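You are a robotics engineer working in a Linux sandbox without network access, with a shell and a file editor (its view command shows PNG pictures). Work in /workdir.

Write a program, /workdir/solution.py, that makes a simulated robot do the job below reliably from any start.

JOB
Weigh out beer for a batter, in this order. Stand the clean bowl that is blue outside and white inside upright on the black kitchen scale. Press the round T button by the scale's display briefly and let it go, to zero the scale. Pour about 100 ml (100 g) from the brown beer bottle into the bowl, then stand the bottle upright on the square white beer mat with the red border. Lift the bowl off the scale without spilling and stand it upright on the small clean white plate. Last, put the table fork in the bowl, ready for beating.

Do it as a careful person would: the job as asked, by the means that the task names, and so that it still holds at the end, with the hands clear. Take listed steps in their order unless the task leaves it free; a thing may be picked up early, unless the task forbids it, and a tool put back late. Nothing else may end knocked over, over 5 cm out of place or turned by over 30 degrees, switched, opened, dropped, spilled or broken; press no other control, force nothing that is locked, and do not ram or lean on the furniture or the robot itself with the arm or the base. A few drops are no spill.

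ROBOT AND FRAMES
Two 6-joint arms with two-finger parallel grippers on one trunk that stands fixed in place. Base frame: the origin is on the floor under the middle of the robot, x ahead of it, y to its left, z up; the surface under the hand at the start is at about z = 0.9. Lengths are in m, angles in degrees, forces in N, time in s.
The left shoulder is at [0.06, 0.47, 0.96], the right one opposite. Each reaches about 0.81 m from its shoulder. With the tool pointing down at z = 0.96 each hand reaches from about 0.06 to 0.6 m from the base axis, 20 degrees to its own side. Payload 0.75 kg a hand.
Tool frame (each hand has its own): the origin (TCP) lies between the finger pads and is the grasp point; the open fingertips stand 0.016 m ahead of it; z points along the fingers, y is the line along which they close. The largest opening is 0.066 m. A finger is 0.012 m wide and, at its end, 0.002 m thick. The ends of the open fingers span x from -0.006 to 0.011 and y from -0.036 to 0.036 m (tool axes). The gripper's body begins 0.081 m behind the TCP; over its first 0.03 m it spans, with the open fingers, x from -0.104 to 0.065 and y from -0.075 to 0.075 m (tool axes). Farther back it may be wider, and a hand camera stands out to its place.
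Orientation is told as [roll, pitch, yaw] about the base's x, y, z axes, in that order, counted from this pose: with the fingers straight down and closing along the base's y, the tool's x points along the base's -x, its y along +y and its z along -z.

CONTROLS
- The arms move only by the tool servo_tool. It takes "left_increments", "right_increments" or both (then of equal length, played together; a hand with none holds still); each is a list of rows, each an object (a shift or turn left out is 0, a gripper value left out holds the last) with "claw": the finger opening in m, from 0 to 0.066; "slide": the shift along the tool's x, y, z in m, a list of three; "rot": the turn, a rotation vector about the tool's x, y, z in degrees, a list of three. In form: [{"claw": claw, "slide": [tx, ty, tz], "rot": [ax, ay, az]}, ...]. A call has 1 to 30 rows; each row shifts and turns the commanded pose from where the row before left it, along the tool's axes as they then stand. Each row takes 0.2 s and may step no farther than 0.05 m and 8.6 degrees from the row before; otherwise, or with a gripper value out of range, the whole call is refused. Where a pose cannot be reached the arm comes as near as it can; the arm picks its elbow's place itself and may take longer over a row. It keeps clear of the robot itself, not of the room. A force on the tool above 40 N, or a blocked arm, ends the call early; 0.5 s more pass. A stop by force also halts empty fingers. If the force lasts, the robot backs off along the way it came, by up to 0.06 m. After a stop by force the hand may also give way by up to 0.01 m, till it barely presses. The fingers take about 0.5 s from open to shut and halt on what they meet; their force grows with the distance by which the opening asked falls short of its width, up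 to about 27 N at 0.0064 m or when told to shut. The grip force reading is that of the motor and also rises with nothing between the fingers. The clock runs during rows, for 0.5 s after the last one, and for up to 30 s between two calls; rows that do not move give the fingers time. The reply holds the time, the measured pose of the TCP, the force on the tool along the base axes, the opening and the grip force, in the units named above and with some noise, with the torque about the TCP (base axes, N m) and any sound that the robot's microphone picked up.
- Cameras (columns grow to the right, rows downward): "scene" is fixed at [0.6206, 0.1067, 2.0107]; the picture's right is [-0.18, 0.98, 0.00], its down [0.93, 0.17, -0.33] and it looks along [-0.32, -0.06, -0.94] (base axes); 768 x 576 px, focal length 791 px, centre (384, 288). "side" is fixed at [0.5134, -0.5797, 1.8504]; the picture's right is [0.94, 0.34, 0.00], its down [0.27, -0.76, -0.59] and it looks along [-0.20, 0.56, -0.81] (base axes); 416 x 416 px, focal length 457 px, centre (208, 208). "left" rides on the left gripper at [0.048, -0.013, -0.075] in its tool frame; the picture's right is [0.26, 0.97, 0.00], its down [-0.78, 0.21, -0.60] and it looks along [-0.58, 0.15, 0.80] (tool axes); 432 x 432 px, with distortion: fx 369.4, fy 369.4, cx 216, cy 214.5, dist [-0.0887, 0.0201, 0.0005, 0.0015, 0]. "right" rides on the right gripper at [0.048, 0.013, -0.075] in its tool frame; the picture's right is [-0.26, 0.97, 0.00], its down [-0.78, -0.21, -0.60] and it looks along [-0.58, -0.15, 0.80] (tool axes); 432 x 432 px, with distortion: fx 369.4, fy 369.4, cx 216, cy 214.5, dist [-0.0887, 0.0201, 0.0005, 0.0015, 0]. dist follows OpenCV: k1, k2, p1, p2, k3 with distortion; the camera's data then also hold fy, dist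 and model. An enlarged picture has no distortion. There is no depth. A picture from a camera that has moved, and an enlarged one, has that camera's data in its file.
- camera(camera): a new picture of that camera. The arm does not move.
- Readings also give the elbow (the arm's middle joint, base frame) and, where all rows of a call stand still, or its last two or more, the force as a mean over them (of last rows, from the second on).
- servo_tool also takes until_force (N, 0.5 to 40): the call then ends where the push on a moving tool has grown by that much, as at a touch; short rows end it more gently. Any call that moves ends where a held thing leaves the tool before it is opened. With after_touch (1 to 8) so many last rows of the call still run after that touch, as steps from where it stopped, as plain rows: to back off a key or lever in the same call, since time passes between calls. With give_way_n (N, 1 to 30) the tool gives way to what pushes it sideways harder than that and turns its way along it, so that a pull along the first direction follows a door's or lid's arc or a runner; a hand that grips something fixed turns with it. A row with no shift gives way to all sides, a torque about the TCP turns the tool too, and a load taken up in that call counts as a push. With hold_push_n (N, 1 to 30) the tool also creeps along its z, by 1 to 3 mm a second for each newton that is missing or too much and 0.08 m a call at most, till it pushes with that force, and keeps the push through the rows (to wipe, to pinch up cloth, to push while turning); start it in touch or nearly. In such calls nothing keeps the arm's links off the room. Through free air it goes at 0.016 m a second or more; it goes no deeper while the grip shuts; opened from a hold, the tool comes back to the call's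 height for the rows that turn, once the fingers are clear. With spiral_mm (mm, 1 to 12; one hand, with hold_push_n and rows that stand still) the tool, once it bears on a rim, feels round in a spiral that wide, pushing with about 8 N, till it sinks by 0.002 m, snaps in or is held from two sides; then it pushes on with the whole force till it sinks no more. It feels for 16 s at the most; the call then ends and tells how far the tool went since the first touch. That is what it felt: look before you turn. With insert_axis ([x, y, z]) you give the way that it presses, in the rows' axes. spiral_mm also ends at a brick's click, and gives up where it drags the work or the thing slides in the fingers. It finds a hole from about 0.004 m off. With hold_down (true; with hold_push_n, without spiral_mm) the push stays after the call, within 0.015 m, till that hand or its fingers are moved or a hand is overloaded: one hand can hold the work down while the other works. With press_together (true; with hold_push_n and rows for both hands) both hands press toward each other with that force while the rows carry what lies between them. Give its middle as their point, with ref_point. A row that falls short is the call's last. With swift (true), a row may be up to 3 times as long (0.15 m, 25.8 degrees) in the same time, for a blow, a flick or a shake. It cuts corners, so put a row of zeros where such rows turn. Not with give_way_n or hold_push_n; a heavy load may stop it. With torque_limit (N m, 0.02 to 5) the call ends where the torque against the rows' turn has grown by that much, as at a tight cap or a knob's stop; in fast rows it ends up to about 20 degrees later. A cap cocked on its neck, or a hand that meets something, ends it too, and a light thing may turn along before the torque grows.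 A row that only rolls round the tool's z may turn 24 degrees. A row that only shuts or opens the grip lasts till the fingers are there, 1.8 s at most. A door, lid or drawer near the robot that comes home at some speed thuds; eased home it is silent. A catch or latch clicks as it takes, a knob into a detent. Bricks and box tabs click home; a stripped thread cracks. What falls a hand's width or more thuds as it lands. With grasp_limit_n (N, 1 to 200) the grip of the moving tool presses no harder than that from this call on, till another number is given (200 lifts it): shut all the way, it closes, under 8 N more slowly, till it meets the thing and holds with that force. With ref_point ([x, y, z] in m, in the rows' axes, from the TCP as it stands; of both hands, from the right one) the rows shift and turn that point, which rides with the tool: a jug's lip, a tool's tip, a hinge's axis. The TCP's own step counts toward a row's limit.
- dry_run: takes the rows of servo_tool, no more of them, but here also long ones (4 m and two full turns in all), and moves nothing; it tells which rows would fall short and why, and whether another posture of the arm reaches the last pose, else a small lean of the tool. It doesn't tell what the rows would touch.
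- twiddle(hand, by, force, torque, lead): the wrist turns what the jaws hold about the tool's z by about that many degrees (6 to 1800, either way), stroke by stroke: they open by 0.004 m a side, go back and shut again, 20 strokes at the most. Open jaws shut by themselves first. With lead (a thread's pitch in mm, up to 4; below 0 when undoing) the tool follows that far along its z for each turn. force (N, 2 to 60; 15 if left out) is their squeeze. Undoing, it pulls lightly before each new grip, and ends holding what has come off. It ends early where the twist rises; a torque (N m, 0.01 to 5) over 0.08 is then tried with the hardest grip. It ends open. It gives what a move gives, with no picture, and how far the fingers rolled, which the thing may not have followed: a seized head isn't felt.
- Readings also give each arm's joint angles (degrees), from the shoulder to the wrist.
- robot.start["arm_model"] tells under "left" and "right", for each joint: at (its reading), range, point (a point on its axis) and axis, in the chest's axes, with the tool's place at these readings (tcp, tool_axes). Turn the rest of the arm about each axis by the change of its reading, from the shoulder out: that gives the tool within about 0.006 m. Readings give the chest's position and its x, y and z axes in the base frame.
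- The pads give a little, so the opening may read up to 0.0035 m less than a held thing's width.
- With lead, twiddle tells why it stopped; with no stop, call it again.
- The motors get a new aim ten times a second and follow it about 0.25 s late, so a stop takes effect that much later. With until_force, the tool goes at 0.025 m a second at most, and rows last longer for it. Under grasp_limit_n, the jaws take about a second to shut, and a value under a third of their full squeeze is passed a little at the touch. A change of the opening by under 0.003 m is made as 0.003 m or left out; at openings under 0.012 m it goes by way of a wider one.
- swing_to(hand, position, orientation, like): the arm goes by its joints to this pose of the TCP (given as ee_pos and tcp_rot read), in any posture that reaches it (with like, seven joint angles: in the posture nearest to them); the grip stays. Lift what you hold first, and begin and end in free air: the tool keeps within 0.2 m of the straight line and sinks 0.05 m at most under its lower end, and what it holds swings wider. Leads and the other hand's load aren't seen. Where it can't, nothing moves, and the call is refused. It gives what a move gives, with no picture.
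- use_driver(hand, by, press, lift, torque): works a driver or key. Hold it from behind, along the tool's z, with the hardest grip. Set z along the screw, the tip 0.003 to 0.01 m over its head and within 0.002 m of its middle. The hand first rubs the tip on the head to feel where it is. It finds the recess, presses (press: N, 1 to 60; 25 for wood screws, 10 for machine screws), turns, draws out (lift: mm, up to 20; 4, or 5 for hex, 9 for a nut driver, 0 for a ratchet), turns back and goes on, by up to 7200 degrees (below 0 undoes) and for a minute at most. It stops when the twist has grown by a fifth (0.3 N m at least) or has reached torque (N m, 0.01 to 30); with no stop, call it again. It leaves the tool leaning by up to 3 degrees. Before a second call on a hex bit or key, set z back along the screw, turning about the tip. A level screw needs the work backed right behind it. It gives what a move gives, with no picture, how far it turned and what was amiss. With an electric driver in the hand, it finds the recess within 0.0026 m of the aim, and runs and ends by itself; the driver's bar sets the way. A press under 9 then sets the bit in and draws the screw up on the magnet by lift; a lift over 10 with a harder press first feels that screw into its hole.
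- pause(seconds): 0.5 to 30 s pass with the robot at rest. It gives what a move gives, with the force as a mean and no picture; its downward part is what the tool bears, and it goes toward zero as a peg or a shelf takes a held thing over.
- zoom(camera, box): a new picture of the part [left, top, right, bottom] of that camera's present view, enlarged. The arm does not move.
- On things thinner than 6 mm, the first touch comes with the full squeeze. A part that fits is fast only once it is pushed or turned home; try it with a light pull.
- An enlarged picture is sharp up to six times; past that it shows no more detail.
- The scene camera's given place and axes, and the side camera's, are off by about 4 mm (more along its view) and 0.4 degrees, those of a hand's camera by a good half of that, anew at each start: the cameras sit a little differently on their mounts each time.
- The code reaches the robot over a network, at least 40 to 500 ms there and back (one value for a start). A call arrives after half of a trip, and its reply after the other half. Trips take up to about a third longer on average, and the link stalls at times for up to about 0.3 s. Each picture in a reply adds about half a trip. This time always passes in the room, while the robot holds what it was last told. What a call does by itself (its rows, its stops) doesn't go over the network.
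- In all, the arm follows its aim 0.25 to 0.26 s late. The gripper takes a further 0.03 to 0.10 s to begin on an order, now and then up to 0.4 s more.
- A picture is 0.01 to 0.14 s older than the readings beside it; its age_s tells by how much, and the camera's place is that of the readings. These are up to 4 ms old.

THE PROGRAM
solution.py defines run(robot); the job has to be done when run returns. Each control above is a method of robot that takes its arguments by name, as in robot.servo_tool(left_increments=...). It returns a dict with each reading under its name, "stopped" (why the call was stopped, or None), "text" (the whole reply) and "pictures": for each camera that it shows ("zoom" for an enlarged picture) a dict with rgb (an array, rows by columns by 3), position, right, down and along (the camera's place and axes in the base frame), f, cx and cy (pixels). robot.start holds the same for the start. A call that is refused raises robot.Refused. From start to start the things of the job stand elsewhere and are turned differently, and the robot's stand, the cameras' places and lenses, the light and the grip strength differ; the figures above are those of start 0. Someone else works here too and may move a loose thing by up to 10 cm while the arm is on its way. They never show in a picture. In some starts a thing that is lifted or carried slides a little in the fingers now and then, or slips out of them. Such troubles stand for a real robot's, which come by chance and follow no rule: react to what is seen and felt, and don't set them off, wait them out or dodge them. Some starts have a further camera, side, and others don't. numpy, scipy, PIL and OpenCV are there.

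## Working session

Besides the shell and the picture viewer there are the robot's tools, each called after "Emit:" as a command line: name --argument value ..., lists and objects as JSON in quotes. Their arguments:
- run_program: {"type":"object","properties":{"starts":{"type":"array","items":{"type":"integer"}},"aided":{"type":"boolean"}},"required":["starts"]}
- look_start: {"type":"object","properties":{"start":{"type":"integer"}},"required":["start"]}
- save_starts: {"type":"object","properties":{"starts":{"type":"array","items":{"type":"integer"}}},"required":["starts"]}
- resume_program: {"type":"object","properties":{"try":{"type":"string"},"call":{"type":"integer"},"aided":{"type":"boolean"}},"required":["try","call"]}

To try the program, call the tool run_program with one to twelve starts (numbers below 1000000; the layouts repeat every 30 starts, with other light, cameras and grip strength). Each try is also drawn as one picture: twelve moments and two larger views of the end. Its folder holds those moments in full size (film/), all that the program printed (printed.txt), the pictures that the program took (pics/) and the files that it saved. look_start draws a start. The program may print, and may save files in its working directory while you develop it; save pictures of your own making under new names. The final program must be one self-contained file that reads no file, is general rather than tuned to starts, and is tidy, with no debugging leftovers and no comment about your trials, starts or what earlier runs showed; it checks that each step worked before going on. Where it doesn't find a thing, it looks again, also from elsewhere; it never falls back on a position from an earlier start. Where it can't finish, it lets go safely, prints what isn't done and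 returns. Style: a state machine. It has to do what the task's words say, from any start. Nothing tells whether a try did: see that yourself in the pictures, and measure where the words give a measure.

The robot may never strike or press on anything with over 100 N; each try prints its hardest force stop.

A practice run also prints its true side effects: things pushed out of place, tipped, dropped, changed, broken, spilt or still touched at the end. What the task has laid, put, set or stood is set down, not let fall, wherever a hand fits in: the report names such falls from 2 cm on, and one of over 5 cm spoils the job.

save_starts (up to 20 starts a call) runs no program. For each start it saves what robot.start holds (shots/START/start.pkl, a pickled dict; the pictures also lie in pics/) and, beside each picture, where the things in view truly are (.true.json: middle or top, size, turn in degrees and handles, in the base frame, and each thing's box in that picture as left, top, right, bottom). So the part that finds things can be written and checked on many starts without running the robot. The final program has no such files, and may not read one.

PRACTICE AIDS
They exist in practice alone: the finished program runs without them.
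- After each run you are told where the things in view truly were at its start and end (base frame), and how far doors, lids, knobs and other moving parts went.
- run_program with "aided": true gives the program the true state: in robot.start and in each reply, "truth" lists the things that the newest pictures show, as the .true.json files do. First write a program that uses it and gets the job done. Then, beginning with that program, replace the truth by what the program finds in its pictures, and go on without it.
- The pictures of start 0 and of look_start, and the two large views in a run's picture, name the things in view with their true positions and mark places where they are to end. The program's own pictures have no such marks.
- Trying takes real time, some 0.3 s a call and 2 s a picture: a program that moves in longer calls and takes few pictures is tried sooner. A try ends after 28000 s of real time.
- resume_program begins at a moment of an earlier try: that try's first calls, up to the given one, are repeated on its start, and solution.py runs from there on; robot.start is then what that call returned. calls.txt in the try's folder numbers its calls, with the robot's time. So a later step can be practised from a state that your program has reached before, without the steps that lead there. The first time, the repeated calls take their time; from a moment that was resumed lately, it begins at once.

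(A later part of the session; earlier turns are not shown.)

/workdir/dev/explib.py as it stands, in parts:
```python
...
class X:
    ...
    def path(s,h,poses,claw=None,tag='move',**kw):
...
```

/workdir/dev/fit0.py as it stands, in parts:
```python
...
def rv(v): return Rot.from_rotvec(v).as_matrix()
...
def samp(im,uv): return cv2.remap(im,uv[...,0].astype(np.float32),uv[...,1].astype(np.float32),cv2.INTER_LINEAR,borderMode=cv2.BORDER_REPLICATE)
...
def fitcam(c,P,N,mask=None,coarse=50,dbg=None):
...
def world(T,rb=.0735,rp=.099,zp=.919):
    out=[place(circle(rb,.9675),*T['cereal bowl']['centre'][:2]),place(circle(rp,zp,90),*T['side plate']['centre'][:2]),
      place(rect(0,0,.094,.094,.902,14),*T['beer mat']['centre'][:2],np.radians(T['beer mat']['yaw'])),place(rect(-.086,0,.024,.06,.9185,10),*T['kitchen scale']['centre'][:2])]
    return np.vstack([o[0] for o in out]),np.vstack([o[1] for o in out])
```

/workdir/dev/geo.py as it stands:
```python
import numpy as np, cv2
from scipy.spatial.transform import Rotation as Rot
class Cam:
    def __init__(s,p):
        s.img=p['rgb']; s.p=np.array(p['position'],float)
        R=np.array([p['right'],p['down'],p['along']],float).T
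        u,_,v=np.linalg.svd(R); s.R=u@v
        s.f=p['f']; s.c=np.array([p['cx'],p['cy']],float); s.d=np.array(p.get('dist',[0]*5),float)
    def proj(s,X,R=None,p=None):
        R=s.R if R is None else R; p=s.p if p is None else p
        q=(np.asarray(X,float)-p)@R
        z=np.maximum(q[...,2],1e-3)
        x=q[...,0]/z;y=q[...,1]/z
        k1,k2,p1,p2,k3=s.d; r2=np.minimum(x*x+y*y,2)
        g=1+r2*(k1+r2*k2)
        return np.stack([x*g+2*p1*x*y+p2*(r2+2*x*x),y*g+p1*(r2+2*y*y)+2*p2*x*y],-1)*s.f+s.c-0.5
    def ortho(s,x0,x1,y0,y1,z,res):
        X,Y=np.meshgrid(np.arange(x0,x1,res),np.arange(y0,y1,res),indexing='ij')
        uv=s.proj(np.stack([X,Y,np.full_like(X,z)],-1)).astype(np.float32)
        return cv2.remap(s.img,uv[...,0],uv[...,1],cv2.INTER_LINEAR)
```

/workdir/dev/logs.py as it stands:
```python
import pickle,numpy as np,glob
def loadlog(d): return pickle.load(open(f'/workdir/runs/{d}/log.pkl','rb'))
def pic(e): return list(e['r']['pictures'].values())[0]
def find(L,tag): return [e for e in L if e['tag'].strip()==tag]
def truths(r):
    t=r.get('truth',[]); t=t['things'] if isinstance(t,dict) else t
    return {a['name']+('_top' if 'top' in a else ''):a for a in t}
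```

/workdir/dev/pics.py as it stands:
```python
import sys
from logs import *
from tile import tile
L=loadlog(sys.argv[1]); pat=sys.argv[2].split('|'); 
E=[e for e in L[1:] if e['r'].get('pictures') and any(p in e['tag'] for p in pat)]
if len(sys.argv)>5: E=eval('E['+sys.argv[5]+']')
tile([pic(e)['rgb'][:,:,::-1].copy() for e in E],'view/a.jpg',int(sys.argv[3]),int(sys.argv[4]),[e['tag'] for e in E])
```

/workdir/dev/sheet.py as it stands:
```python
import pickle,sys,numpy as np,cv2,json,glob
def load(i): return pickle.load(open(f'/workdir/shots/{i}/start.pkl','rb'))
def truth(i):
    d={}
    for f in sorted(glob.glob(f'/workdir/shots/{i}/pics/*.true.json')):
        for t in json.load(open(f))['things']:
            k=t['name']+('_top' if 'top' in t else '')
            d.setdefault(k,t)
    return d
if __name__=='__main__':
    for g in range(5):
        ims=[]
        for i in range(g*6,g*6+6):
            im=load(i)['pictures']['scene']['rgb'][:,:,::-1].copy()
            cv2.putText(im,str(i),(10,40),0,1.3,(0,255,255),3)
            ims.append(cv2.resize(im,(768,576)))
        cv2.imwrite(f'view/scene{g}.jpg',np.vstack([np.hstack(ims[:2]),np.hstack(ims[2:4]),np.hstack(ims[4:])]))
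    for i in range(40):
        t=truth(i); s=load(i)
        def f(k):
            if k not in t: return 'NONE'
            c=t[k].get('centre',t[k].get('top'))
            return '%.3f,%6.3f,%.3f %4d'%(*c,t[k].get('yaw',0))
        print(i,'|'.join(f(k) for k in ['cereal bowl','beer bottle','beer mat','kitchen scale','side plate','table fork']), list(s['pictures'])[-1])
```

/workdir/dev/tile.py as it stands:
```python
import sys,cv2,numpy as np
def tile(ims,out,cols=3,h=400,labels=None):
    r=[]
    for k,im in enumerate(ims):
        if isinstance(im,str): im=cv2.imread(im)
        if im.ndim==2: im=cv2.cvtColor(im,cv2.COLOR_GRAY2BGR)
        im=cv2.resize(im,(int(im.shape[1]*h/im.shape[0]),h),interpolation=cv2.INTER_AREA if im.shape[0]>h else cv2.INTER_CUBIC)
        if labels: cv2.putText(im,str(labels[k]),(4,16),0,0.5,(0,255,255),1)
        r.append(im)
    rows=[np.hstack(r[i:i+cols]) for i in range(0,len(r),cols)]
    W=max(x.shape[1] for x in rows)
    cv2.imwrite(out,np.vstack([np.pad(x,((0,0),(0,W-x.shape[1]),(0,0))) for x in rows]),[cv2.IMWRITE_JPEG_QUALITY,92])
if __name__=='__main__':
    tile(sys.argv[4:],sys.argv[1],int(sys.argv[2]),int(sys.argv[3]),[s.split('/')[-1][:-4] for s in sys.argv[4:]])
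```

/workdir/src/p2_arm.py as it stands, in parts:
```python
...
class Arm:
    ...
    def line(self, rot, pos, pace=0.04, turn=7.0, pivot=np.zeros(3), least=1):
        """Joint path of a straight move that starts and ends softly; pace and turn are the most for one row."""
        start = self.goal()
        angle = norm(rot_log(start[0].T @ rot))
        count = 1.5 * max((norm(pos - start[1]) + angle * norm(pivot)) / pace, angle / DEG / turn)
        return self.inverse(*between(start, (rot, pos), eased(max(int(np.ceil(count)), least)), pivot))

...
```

```bash
cd /workdir && python3 - <<'E'
import sys; sys.path.insert(0,'dev')
from logs import *
L=loadlog('007_start0')
last=None
for i,e in enumerate(L):
    t=truths(e['r'])
    if 'cereal bowl' in t:
        c=(t['cereal bowl']['centre'],t['cereal bowl']['yaw'],t['cereal bowl']['tilt'])
        if c!=last: print(i,e['tag'],c)
        last=c
print([ (i,e['tag']) for i,e in enumerate(L) if e['r'].get('pictures')])
E
python3 dev/pics.py 007_start0 'zoom|left' 4 400
```

```text
0 start  ([0.427, -0.04, 0.952], -51.0, 0)
65 servo_tool end ([0.427, -0.045, 0.952], -50.0, 0)
[(0, 'start '), (6, 'camera left pre'), (13, 'camera left shut'), (17, 'camera left up'), (24, 'camera right 55'), (25, 'zoom side 55'), (27, 'camera right t58'), (29, 'camera right t61'), (31, 'camera right t64'), (33, 'camera right t67'), (35, 'camera right t70'), (37, 'camera right t73'), (39, 'camera right t76'), (41, 'camera right t78'), (43, 'camera right t80'), (45, 'camera right t82'), (47, 'camera right t84'), (49, 'camera right t86'), (51, 'camera right t88'), (53, 'camera right t90'), (55, 'camera right w0'), (57, 'camera right w1'), (59, 'camera right w2'), (61, 'camera right w3'), (62, 'zoom scene end'), (63, 'zoom side end'), (64, 'camera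 left end'), (67, 'camera right back'), (72, 'camera scene mat'), (75, 'camera left low'), (77, 'camera left down'), (80, 'camera left out')]
```

View /workdir/view/a.jpg

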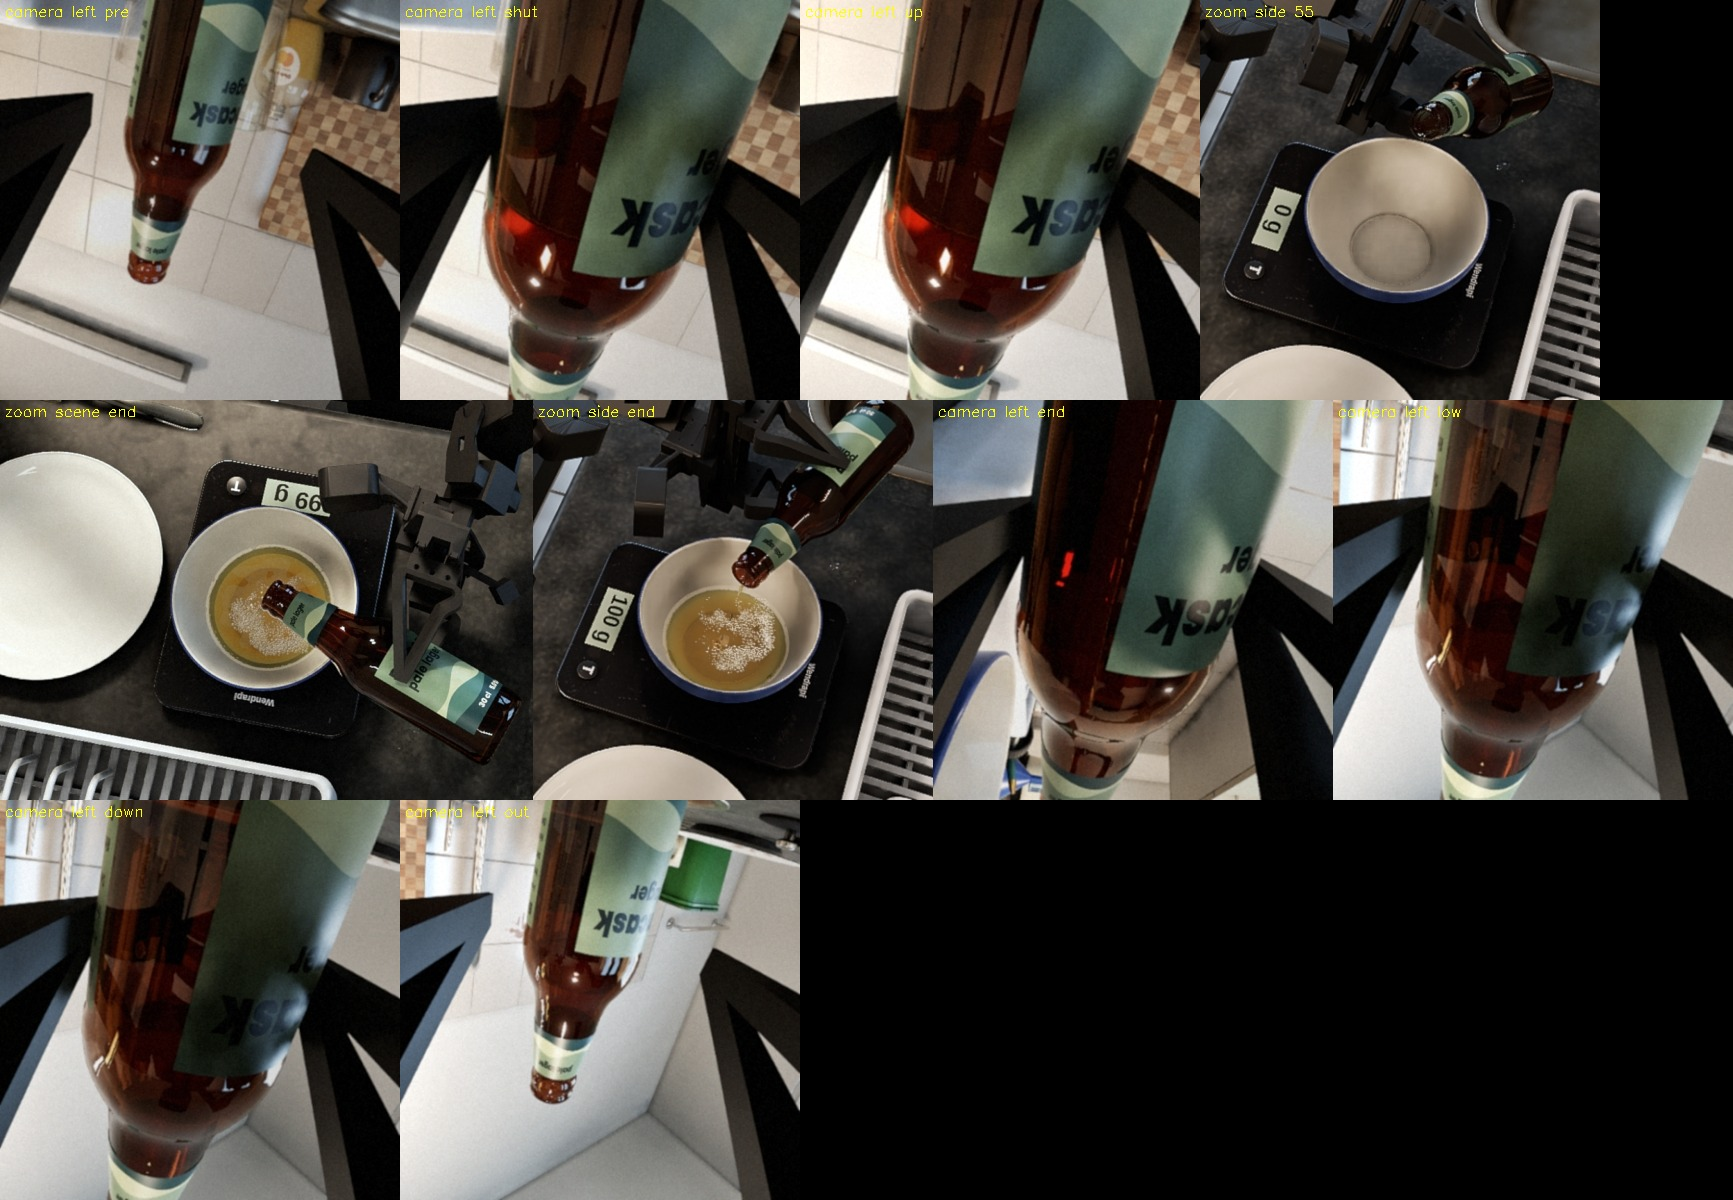

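```bash
cd /workdir && cat dev/e_cal.py | cut -c1-260; python3 - <<'E'
import sys; sys.path.insert(0,'dev')
from logs import *
from tile import tile
ims=[];lab=[]
for s in (0,1,4):
    L=loadlog(f'004_start{s}')
    if s==0: print([(i,e['tag']) for i,e in enumerate(L) if e['r'].get('pictures')], L[5].keys())
    for e in L:
        if 'fork' in e['tag'] and e['r'].get('pictures'):
            ims.append(pic(e)['rgb'][:,:,::-1].copy()); lab.append(e['tag'])
tile(ims,'view/a.jpg',4,420,lab)
E
```

```text
def experiment(x):
    x.cam('scene'); x.cam('side')
    T={k:np.array(v.get('centre',v.get('top'))) for k,v in x.truth.items()}
    print(list(T))
    x.go('left',rpy2R([0,0,60]),[.2,.72,1.2]); x.go('right',rpy2R([0,0,-60]),[.2,-.72,1.2])
    x.cam('scene','clear'); x.cam('side','clear')
    for k,hf in [('kitchen scale',.13),('kitchen scale tare button',.08),('beer mat',.08),('cereal bowl',.09),('side plate',.12),('beer bottle',.12),('table fork',.12)]:
        x.zoom('scene',T[k],hf,k); x.zoom('side',T[k],hf,k)
    rng=np.random.default_rng(1)
    for h in('right','left'):
        sg=1 if h=='left' else -1
        cam=np.array([.048,-.013*sg,-.075]); look=unit([-.58+.17,.15*sg,.8+.13])
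        x.go(h,rpy2R([0,0,0]),[.3,.4*sg,1.2])
        for i in range(24):
            if h=='right': tgt=(T['side plate']+T['kitchen scale tare button'])/2+[.03,0,0]
            else: tgt=(T['cereal bowl']+T['beer mat'])/2 if i<14 else (T['cereal bowl']+T['kitchen scale tare button'])/2
            for _ in range(200):
                az=np.degrees(np.arctan2(tgt[1]-.47*sg,tgt[0]-.06))
                R=rpy2R([rng.uniform(-25,25),rng.uniform(-35,25),az*.6+rng.uniform(-50,50)])
                p=tgt-R@look*rng.uniform(.24,.42)-R@cam
                W=p-R[:,2]*.2-[.06,.47*sg,.96]
                if p[2]>(1.03 if h=='right' else 1.13) and .25<np.linalg.norm(W)<.57 and np.linalg.norm(W[:2])>.15 and p[0]>.1: break
            x.go(h,R,p); x.path(h,[x.cmd[h]]*2); x.show(h,i); x.cam(h,'cal')
        x.go(h,rpy2R([0,0,0]),[.3,.4*sg,1.2])
        x.go(h,rpy2R([0,0,60*sg]),[.2,.72*sg,1.2])
[(0, 'start'), (1, 'cam scene '), (2, 'cam side '), (5, 'cam scene clear'), (6, 'cam side clear'), (7, 'zoom scene kitchen scale'), (8, 'zoom side kitchen scale'), (9, 'zoom scene kitchen scale tare button'), (10, 'zoom side kitchen scale tare button'), (11, 'zoom scene beer mat'), (12, 'zoom side beer mat'), (13, 'zoom scene cereal bowl'), (14, 'zoom side cereal bowl'), (15, 'zoom scene side plate'), (16, 'zoom side side plate'), (17, 'zoom scene beer bottle'), (18, 'zoom side beer bottle'), (19, 'zoom scene table fork'), (20, 'zoom side table fork'), (24, 'cam right cal'), (27, 'cam right cal'), (30, 'cam right cal'), (33, 'cam right cal'), (36, 'cam right cal'), (39, 'cam right cal'), (42, 'cam right cal'), (45, 'cam right cal'), (48, 'cam right cal'), (51, 'cam right cal'), (54, 'cam right cal'), (57, 'cam right cal'), (60, 'cam right cal'), (63, 'cam right cal'), (66, 'cam right cal'), (69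, 'cam right cal'), (72, 'cam right cal'), (75, 'cam right cal'), (78, 'cam right cal'), (81, 'cam right cal'), (84, 'cam right cal'), (87, 'cam right cal'), (90, 'cam right cal'), (93, 'cam right cal'), (99, 'cam left cal'), (102, 'cam left cal'), (105, 'cam left cal'), (108, 'cam left cal'), (111, 'cam left cal'), (114, 'cam left cal'), (117, 'cam left cal'), (120, 'cam left cal'), (123, 'cam left cal'), (126, 'cam left cal'), (129, 'cam left cal'), (132, 'cam left cal'), (135, 'cam left cal'), (138, 'cam left cal'), (141, 'cam left cal'), (144, 'cam left cal'), (147, 'cam left cal'), (150, 'cam left cal'), (153, 'cam left cal'), (156, 'cam left cal'), (159, 'cam left cal'), (162, 'cam left cal'), (165, 'cam left cal'), (168, 'cam left cal')] dict_keys(['tag', 'r', 'state', 'cmd'])
```

View /workdir/view/a.jpg

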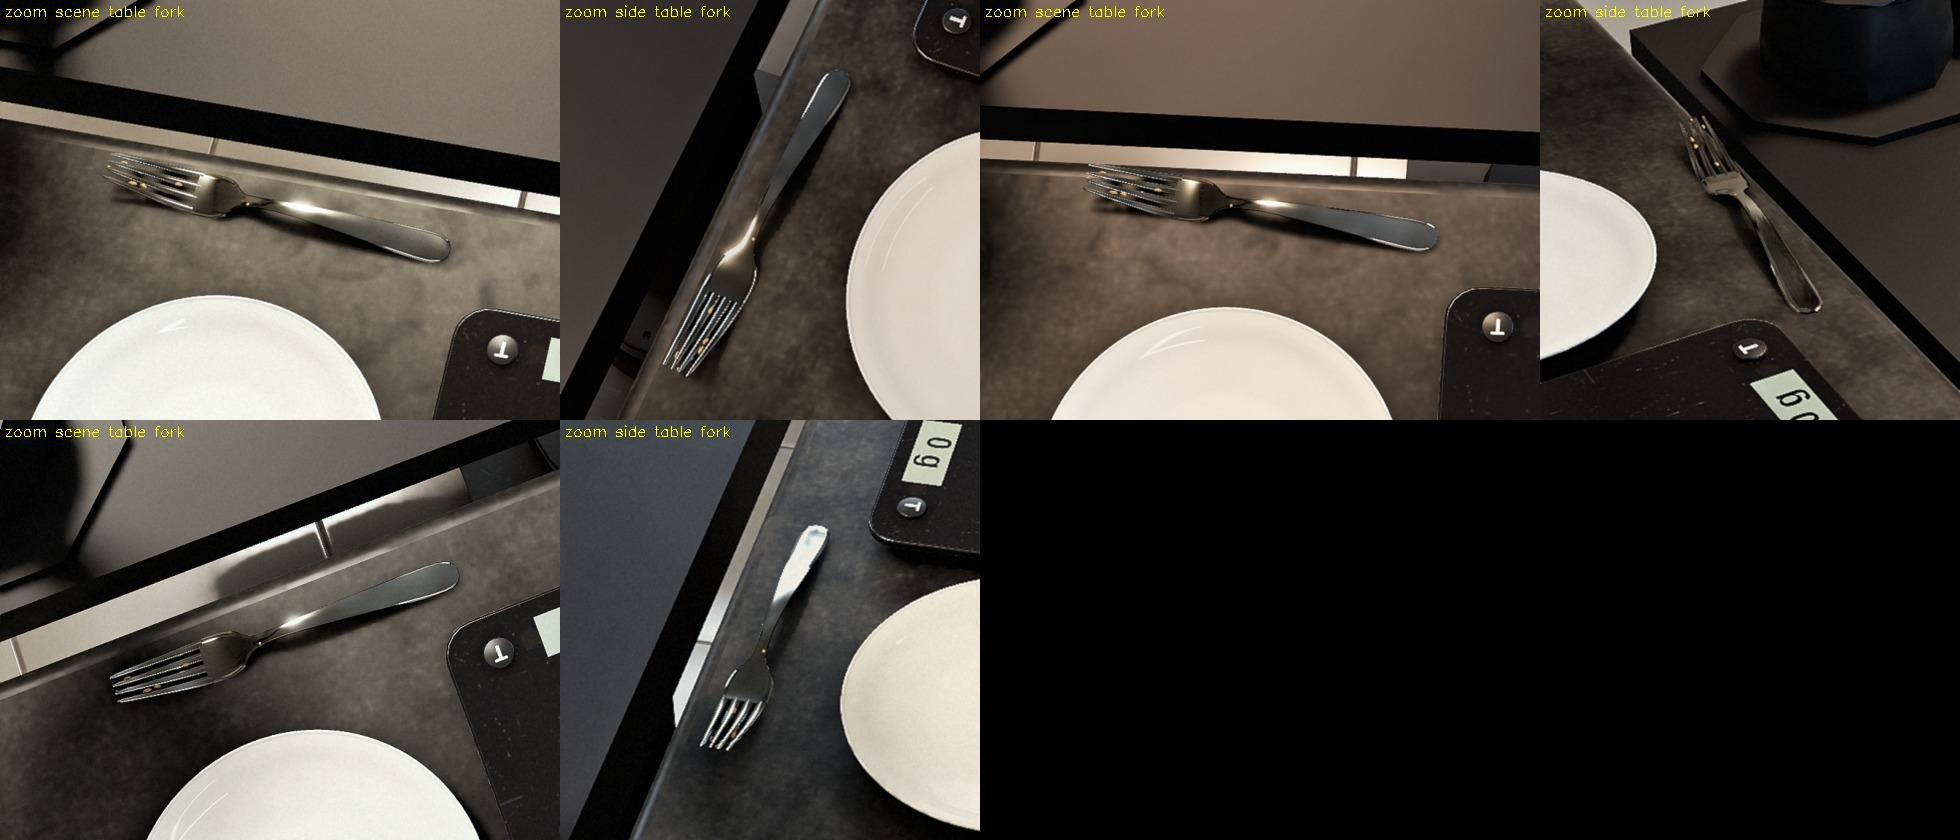

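```bash
cd /workdir && cat > dev/t12.py <<'E'
import sys; sys.path.insert(0,'dev')
from logs import *
from fit0 import *
from sheet import truth
from tile import tile
ims=[]
for s in (0,4):
    L=loadlog(f'004_start{s}'); T=truth(s); P,N=world(T)
    for c in('scene','side'):
        base=Cam(pic(find(L,f'cam {c} clear')[0])); f=fitcam(base,P,N,coarse=9)
        z=Cam(pic(find(L,f'zoom {c} table fork')[0])); dR=f['R']@base.R.T
        R=dR@z.R; p=f['p']
        t=T['table fork']; yaw=np.radians(t['yaw']); u,v=np.meshgrid(np.arange(-.115,.115,.000125),np.arange(-.025,.025,.000125))
        X=np.stack([u,v,0*u],-1)@rv([0,0,yaw]).T+[*t['centre'][:2],.9]
        im=samp(z.img,z.proj(X,R,p))[:,:,::-1].copy()
        im=np.clip(im*1.6,0,255).astype(np.uint8)
        d=(np.array(t['centre'])-p); d=rv([0,0,-yaw])@d; print(s,c,t['yaw'],'shift per height',d[:2]/-d[2], f['n'],f['rms'])
        for k in range(-11,12):
            x=int((k*.01+.115)/.000125); cv2.line(im,(x,0),(x,15),(0,255,255),1); cv2.putText(im,str(k),(x+2,28),0,.45,(0,255,255),1)
        for k in range(-2,3):
            y=int((k*.01+.025)/.000125)
            for x in range(0,im.shape[1],80): cv2.line(im,(x-3,y),(x+3,y),(0,255,0),1); cv2.line(im,(x,y-3),(x,y+3),(0,255,0),1)
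        ims.append(im)
cv2.imwrite('view/a.jpg',np.vstack(ims))
E
python3 dev/t12.py
```

```text
0 scene -93.0 shift per height [ 0.32550848 -0.30004628] 240 0.41476590469516517
0 side -93.0 shift per height [-0.35720199 -0.30650604] 230 0.31081671256033855
4 scene -91.0 shift per height [ 0.15731908 -0.20429596] 252 0.3046964093322708
4 side -91.0 shift per height [-1.06543376 -0.37067221] 249 0.3504552237366618
```

View /workdir/view/a.jpg

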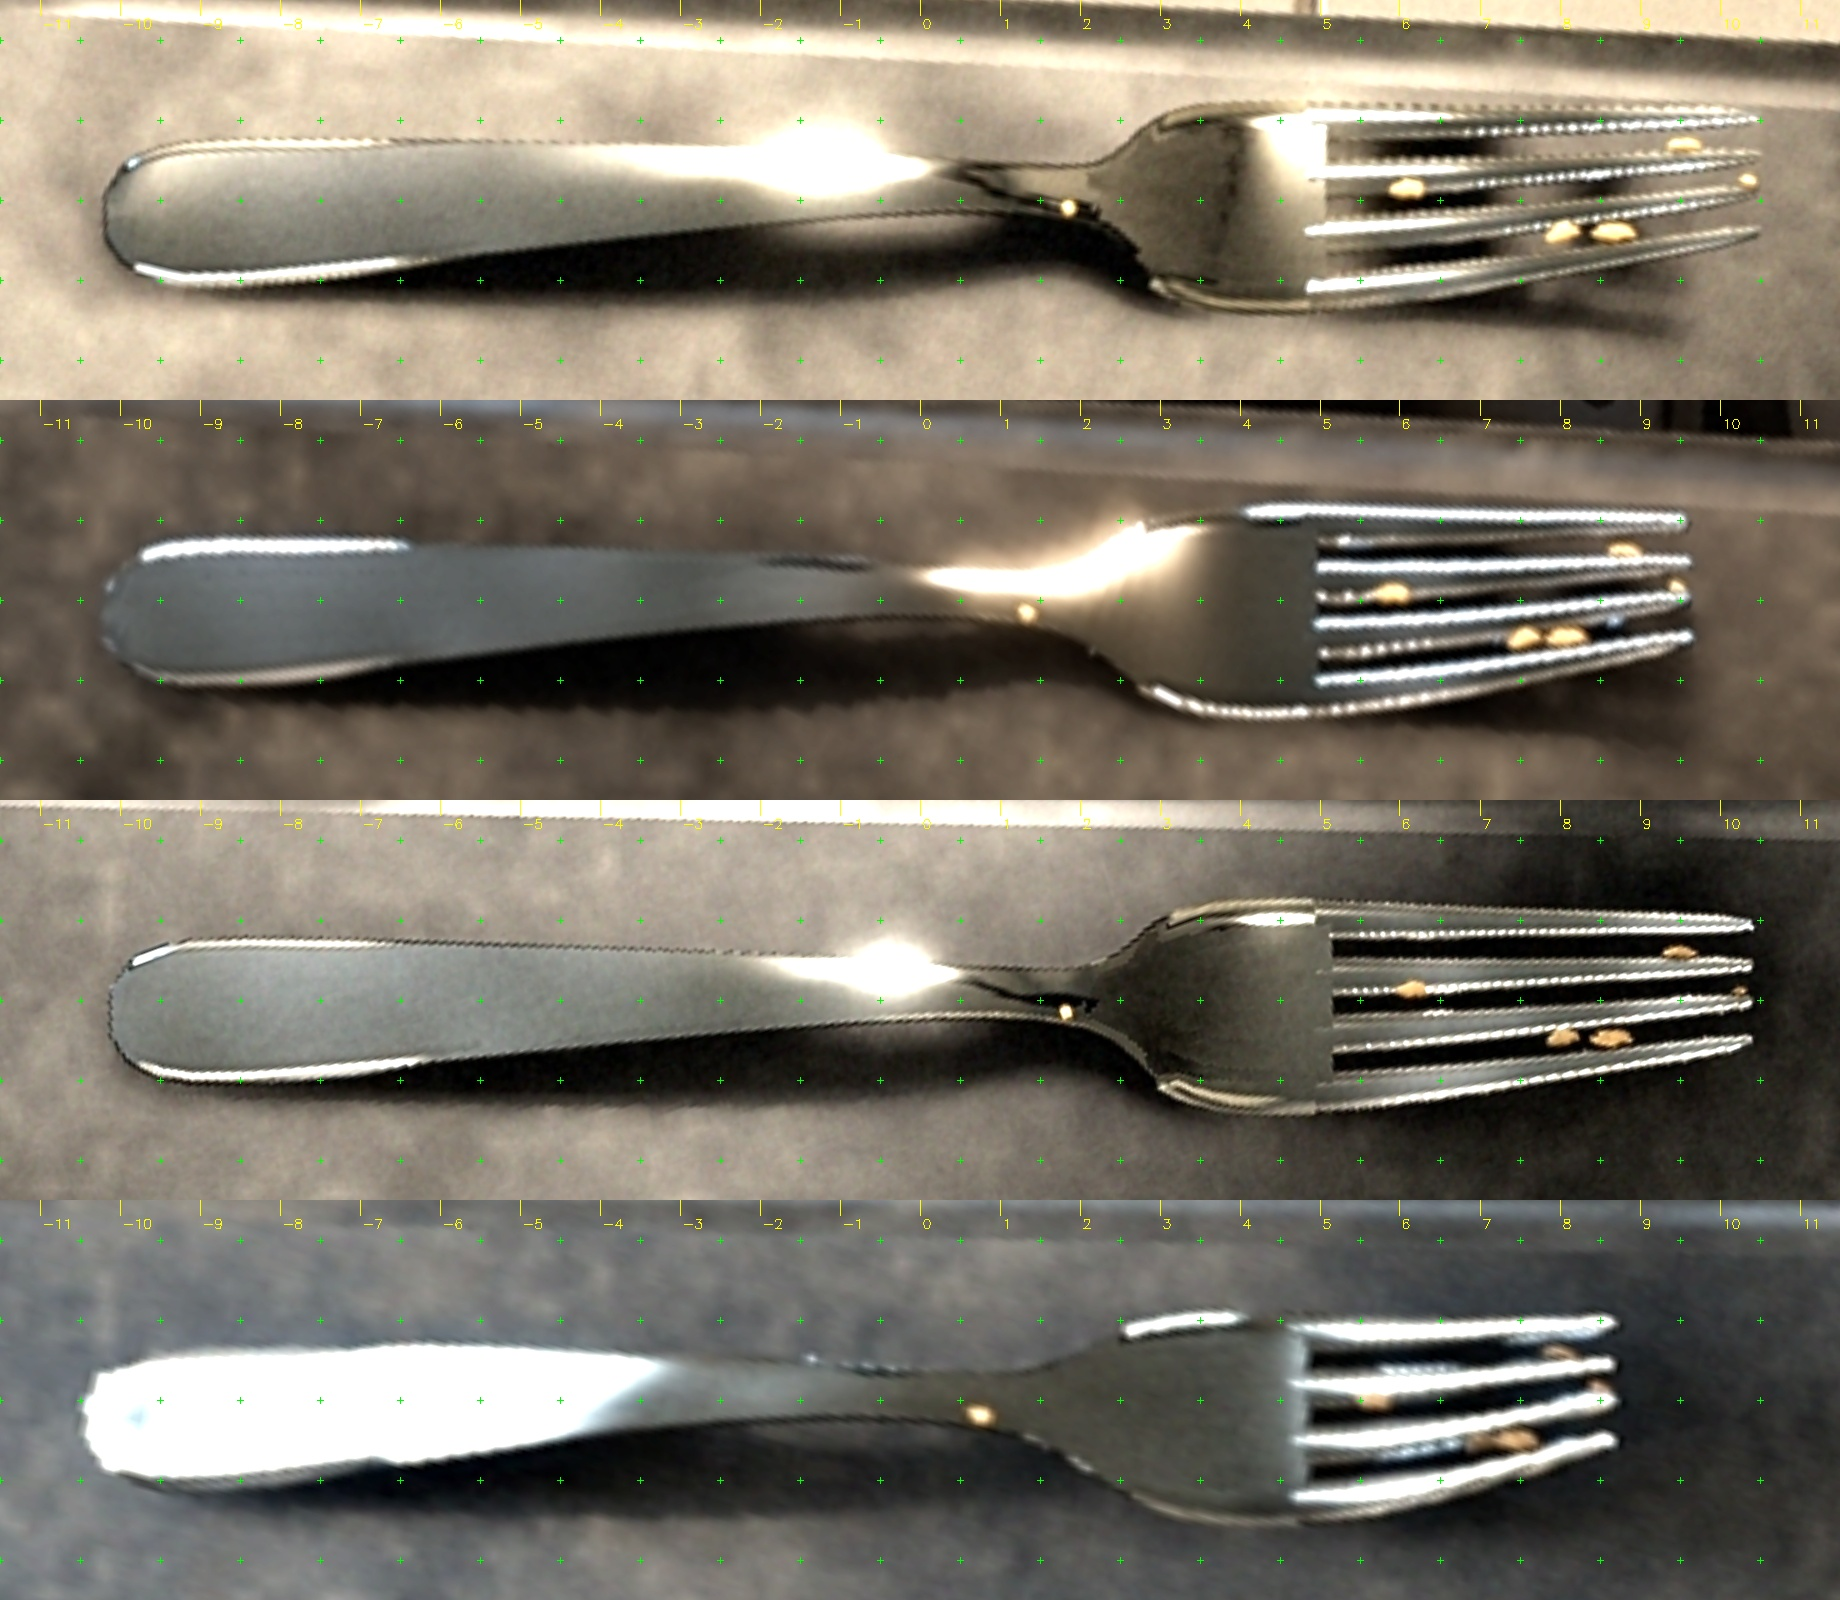

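```bash
cd /workdir && cat > dev/t13.py <<'E'
import sys; sys.path.insert(0,'dev')
from logs import *
from fit0 import *
from sheet import truth,load
from tile import tile
ims=[];lab=[]
for s in range(40):
    c=Cam(load(s)['pictures']['scene']); b=truth(s)['beer bottle']['centre']; uv=c.proj(np.array(b)+[0,0,.02]).astype(int)
    im=np.pad(c.img,((60,60),(60,60),(0,0)))[uv[1]+10:uv[1]+110,uv[0]+10:uv[0]+110,::-1]
    ims.append(im.copy()); lab.append(s)
tile(ims,'view/a.jpg',10,180,lab)
# given camera pose vs readings
for d in('004_start0','007_start0'):
  L=loadlog(d); out=[]
  for e in L[1:]:
    if e['r'].get('pictures') and e['tag'].split()[1] in('left','right'):
        h=e['tag'].split()[1]; st=e['state']; p=pic(e); R=Rot.from_euler('xyz',st[h+'_tcp_rot'],degrees=True).as_matrix()@np.diag([-1,1,-1.])
        if h=='left': out.append(np.r_[R.T@(np.array(p['position'])-st[h+'_ee_pos'])*1e3,R.T@p['along']*57.3])
  print(np.round(np.std(out,0),2),np.round(np.mean(out,0),2))
L=loadlog('004_start0'); a=pic(L[5]);b=pic(L[7]); print([(k,a[k],b[k]) for k in a if k!='rgb'])
E
python3 dev/t13.py
```

```text
[0.22 0.19 0.17 0.03 0.03 0.02] [ 47.74 -12.43 -74.38 -33.06   8.75  45.98]
[0.22 0.31 0.14 0.04 0.04 0.03] [ 48.23 -12.5  -74.83 -33.04   8.77  45.99]
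[('position', array([0.6206, 0.1067, 2.0107]), array([0.6206, 0.1067, 2.0107])), ('right', array([-0.1825,  0.9832,  0.    ]), array([-0.1825,  0.9832,  0.    ])), ('down', array([ 0.929 ,  0.1725, -0.3274]), array([ 0.929 ,  0.1725, -0.3274])), ('along', array([-0.3219, -0.0598, -0.9449]), array([-0.3219, -0.0598, -0.9449])), ('f', 791.3, 2477.0), ('cx', 384.0, 618.8), ('cy', 288.0, -18.8), ('age_s', 0.097, 0.077)]
```

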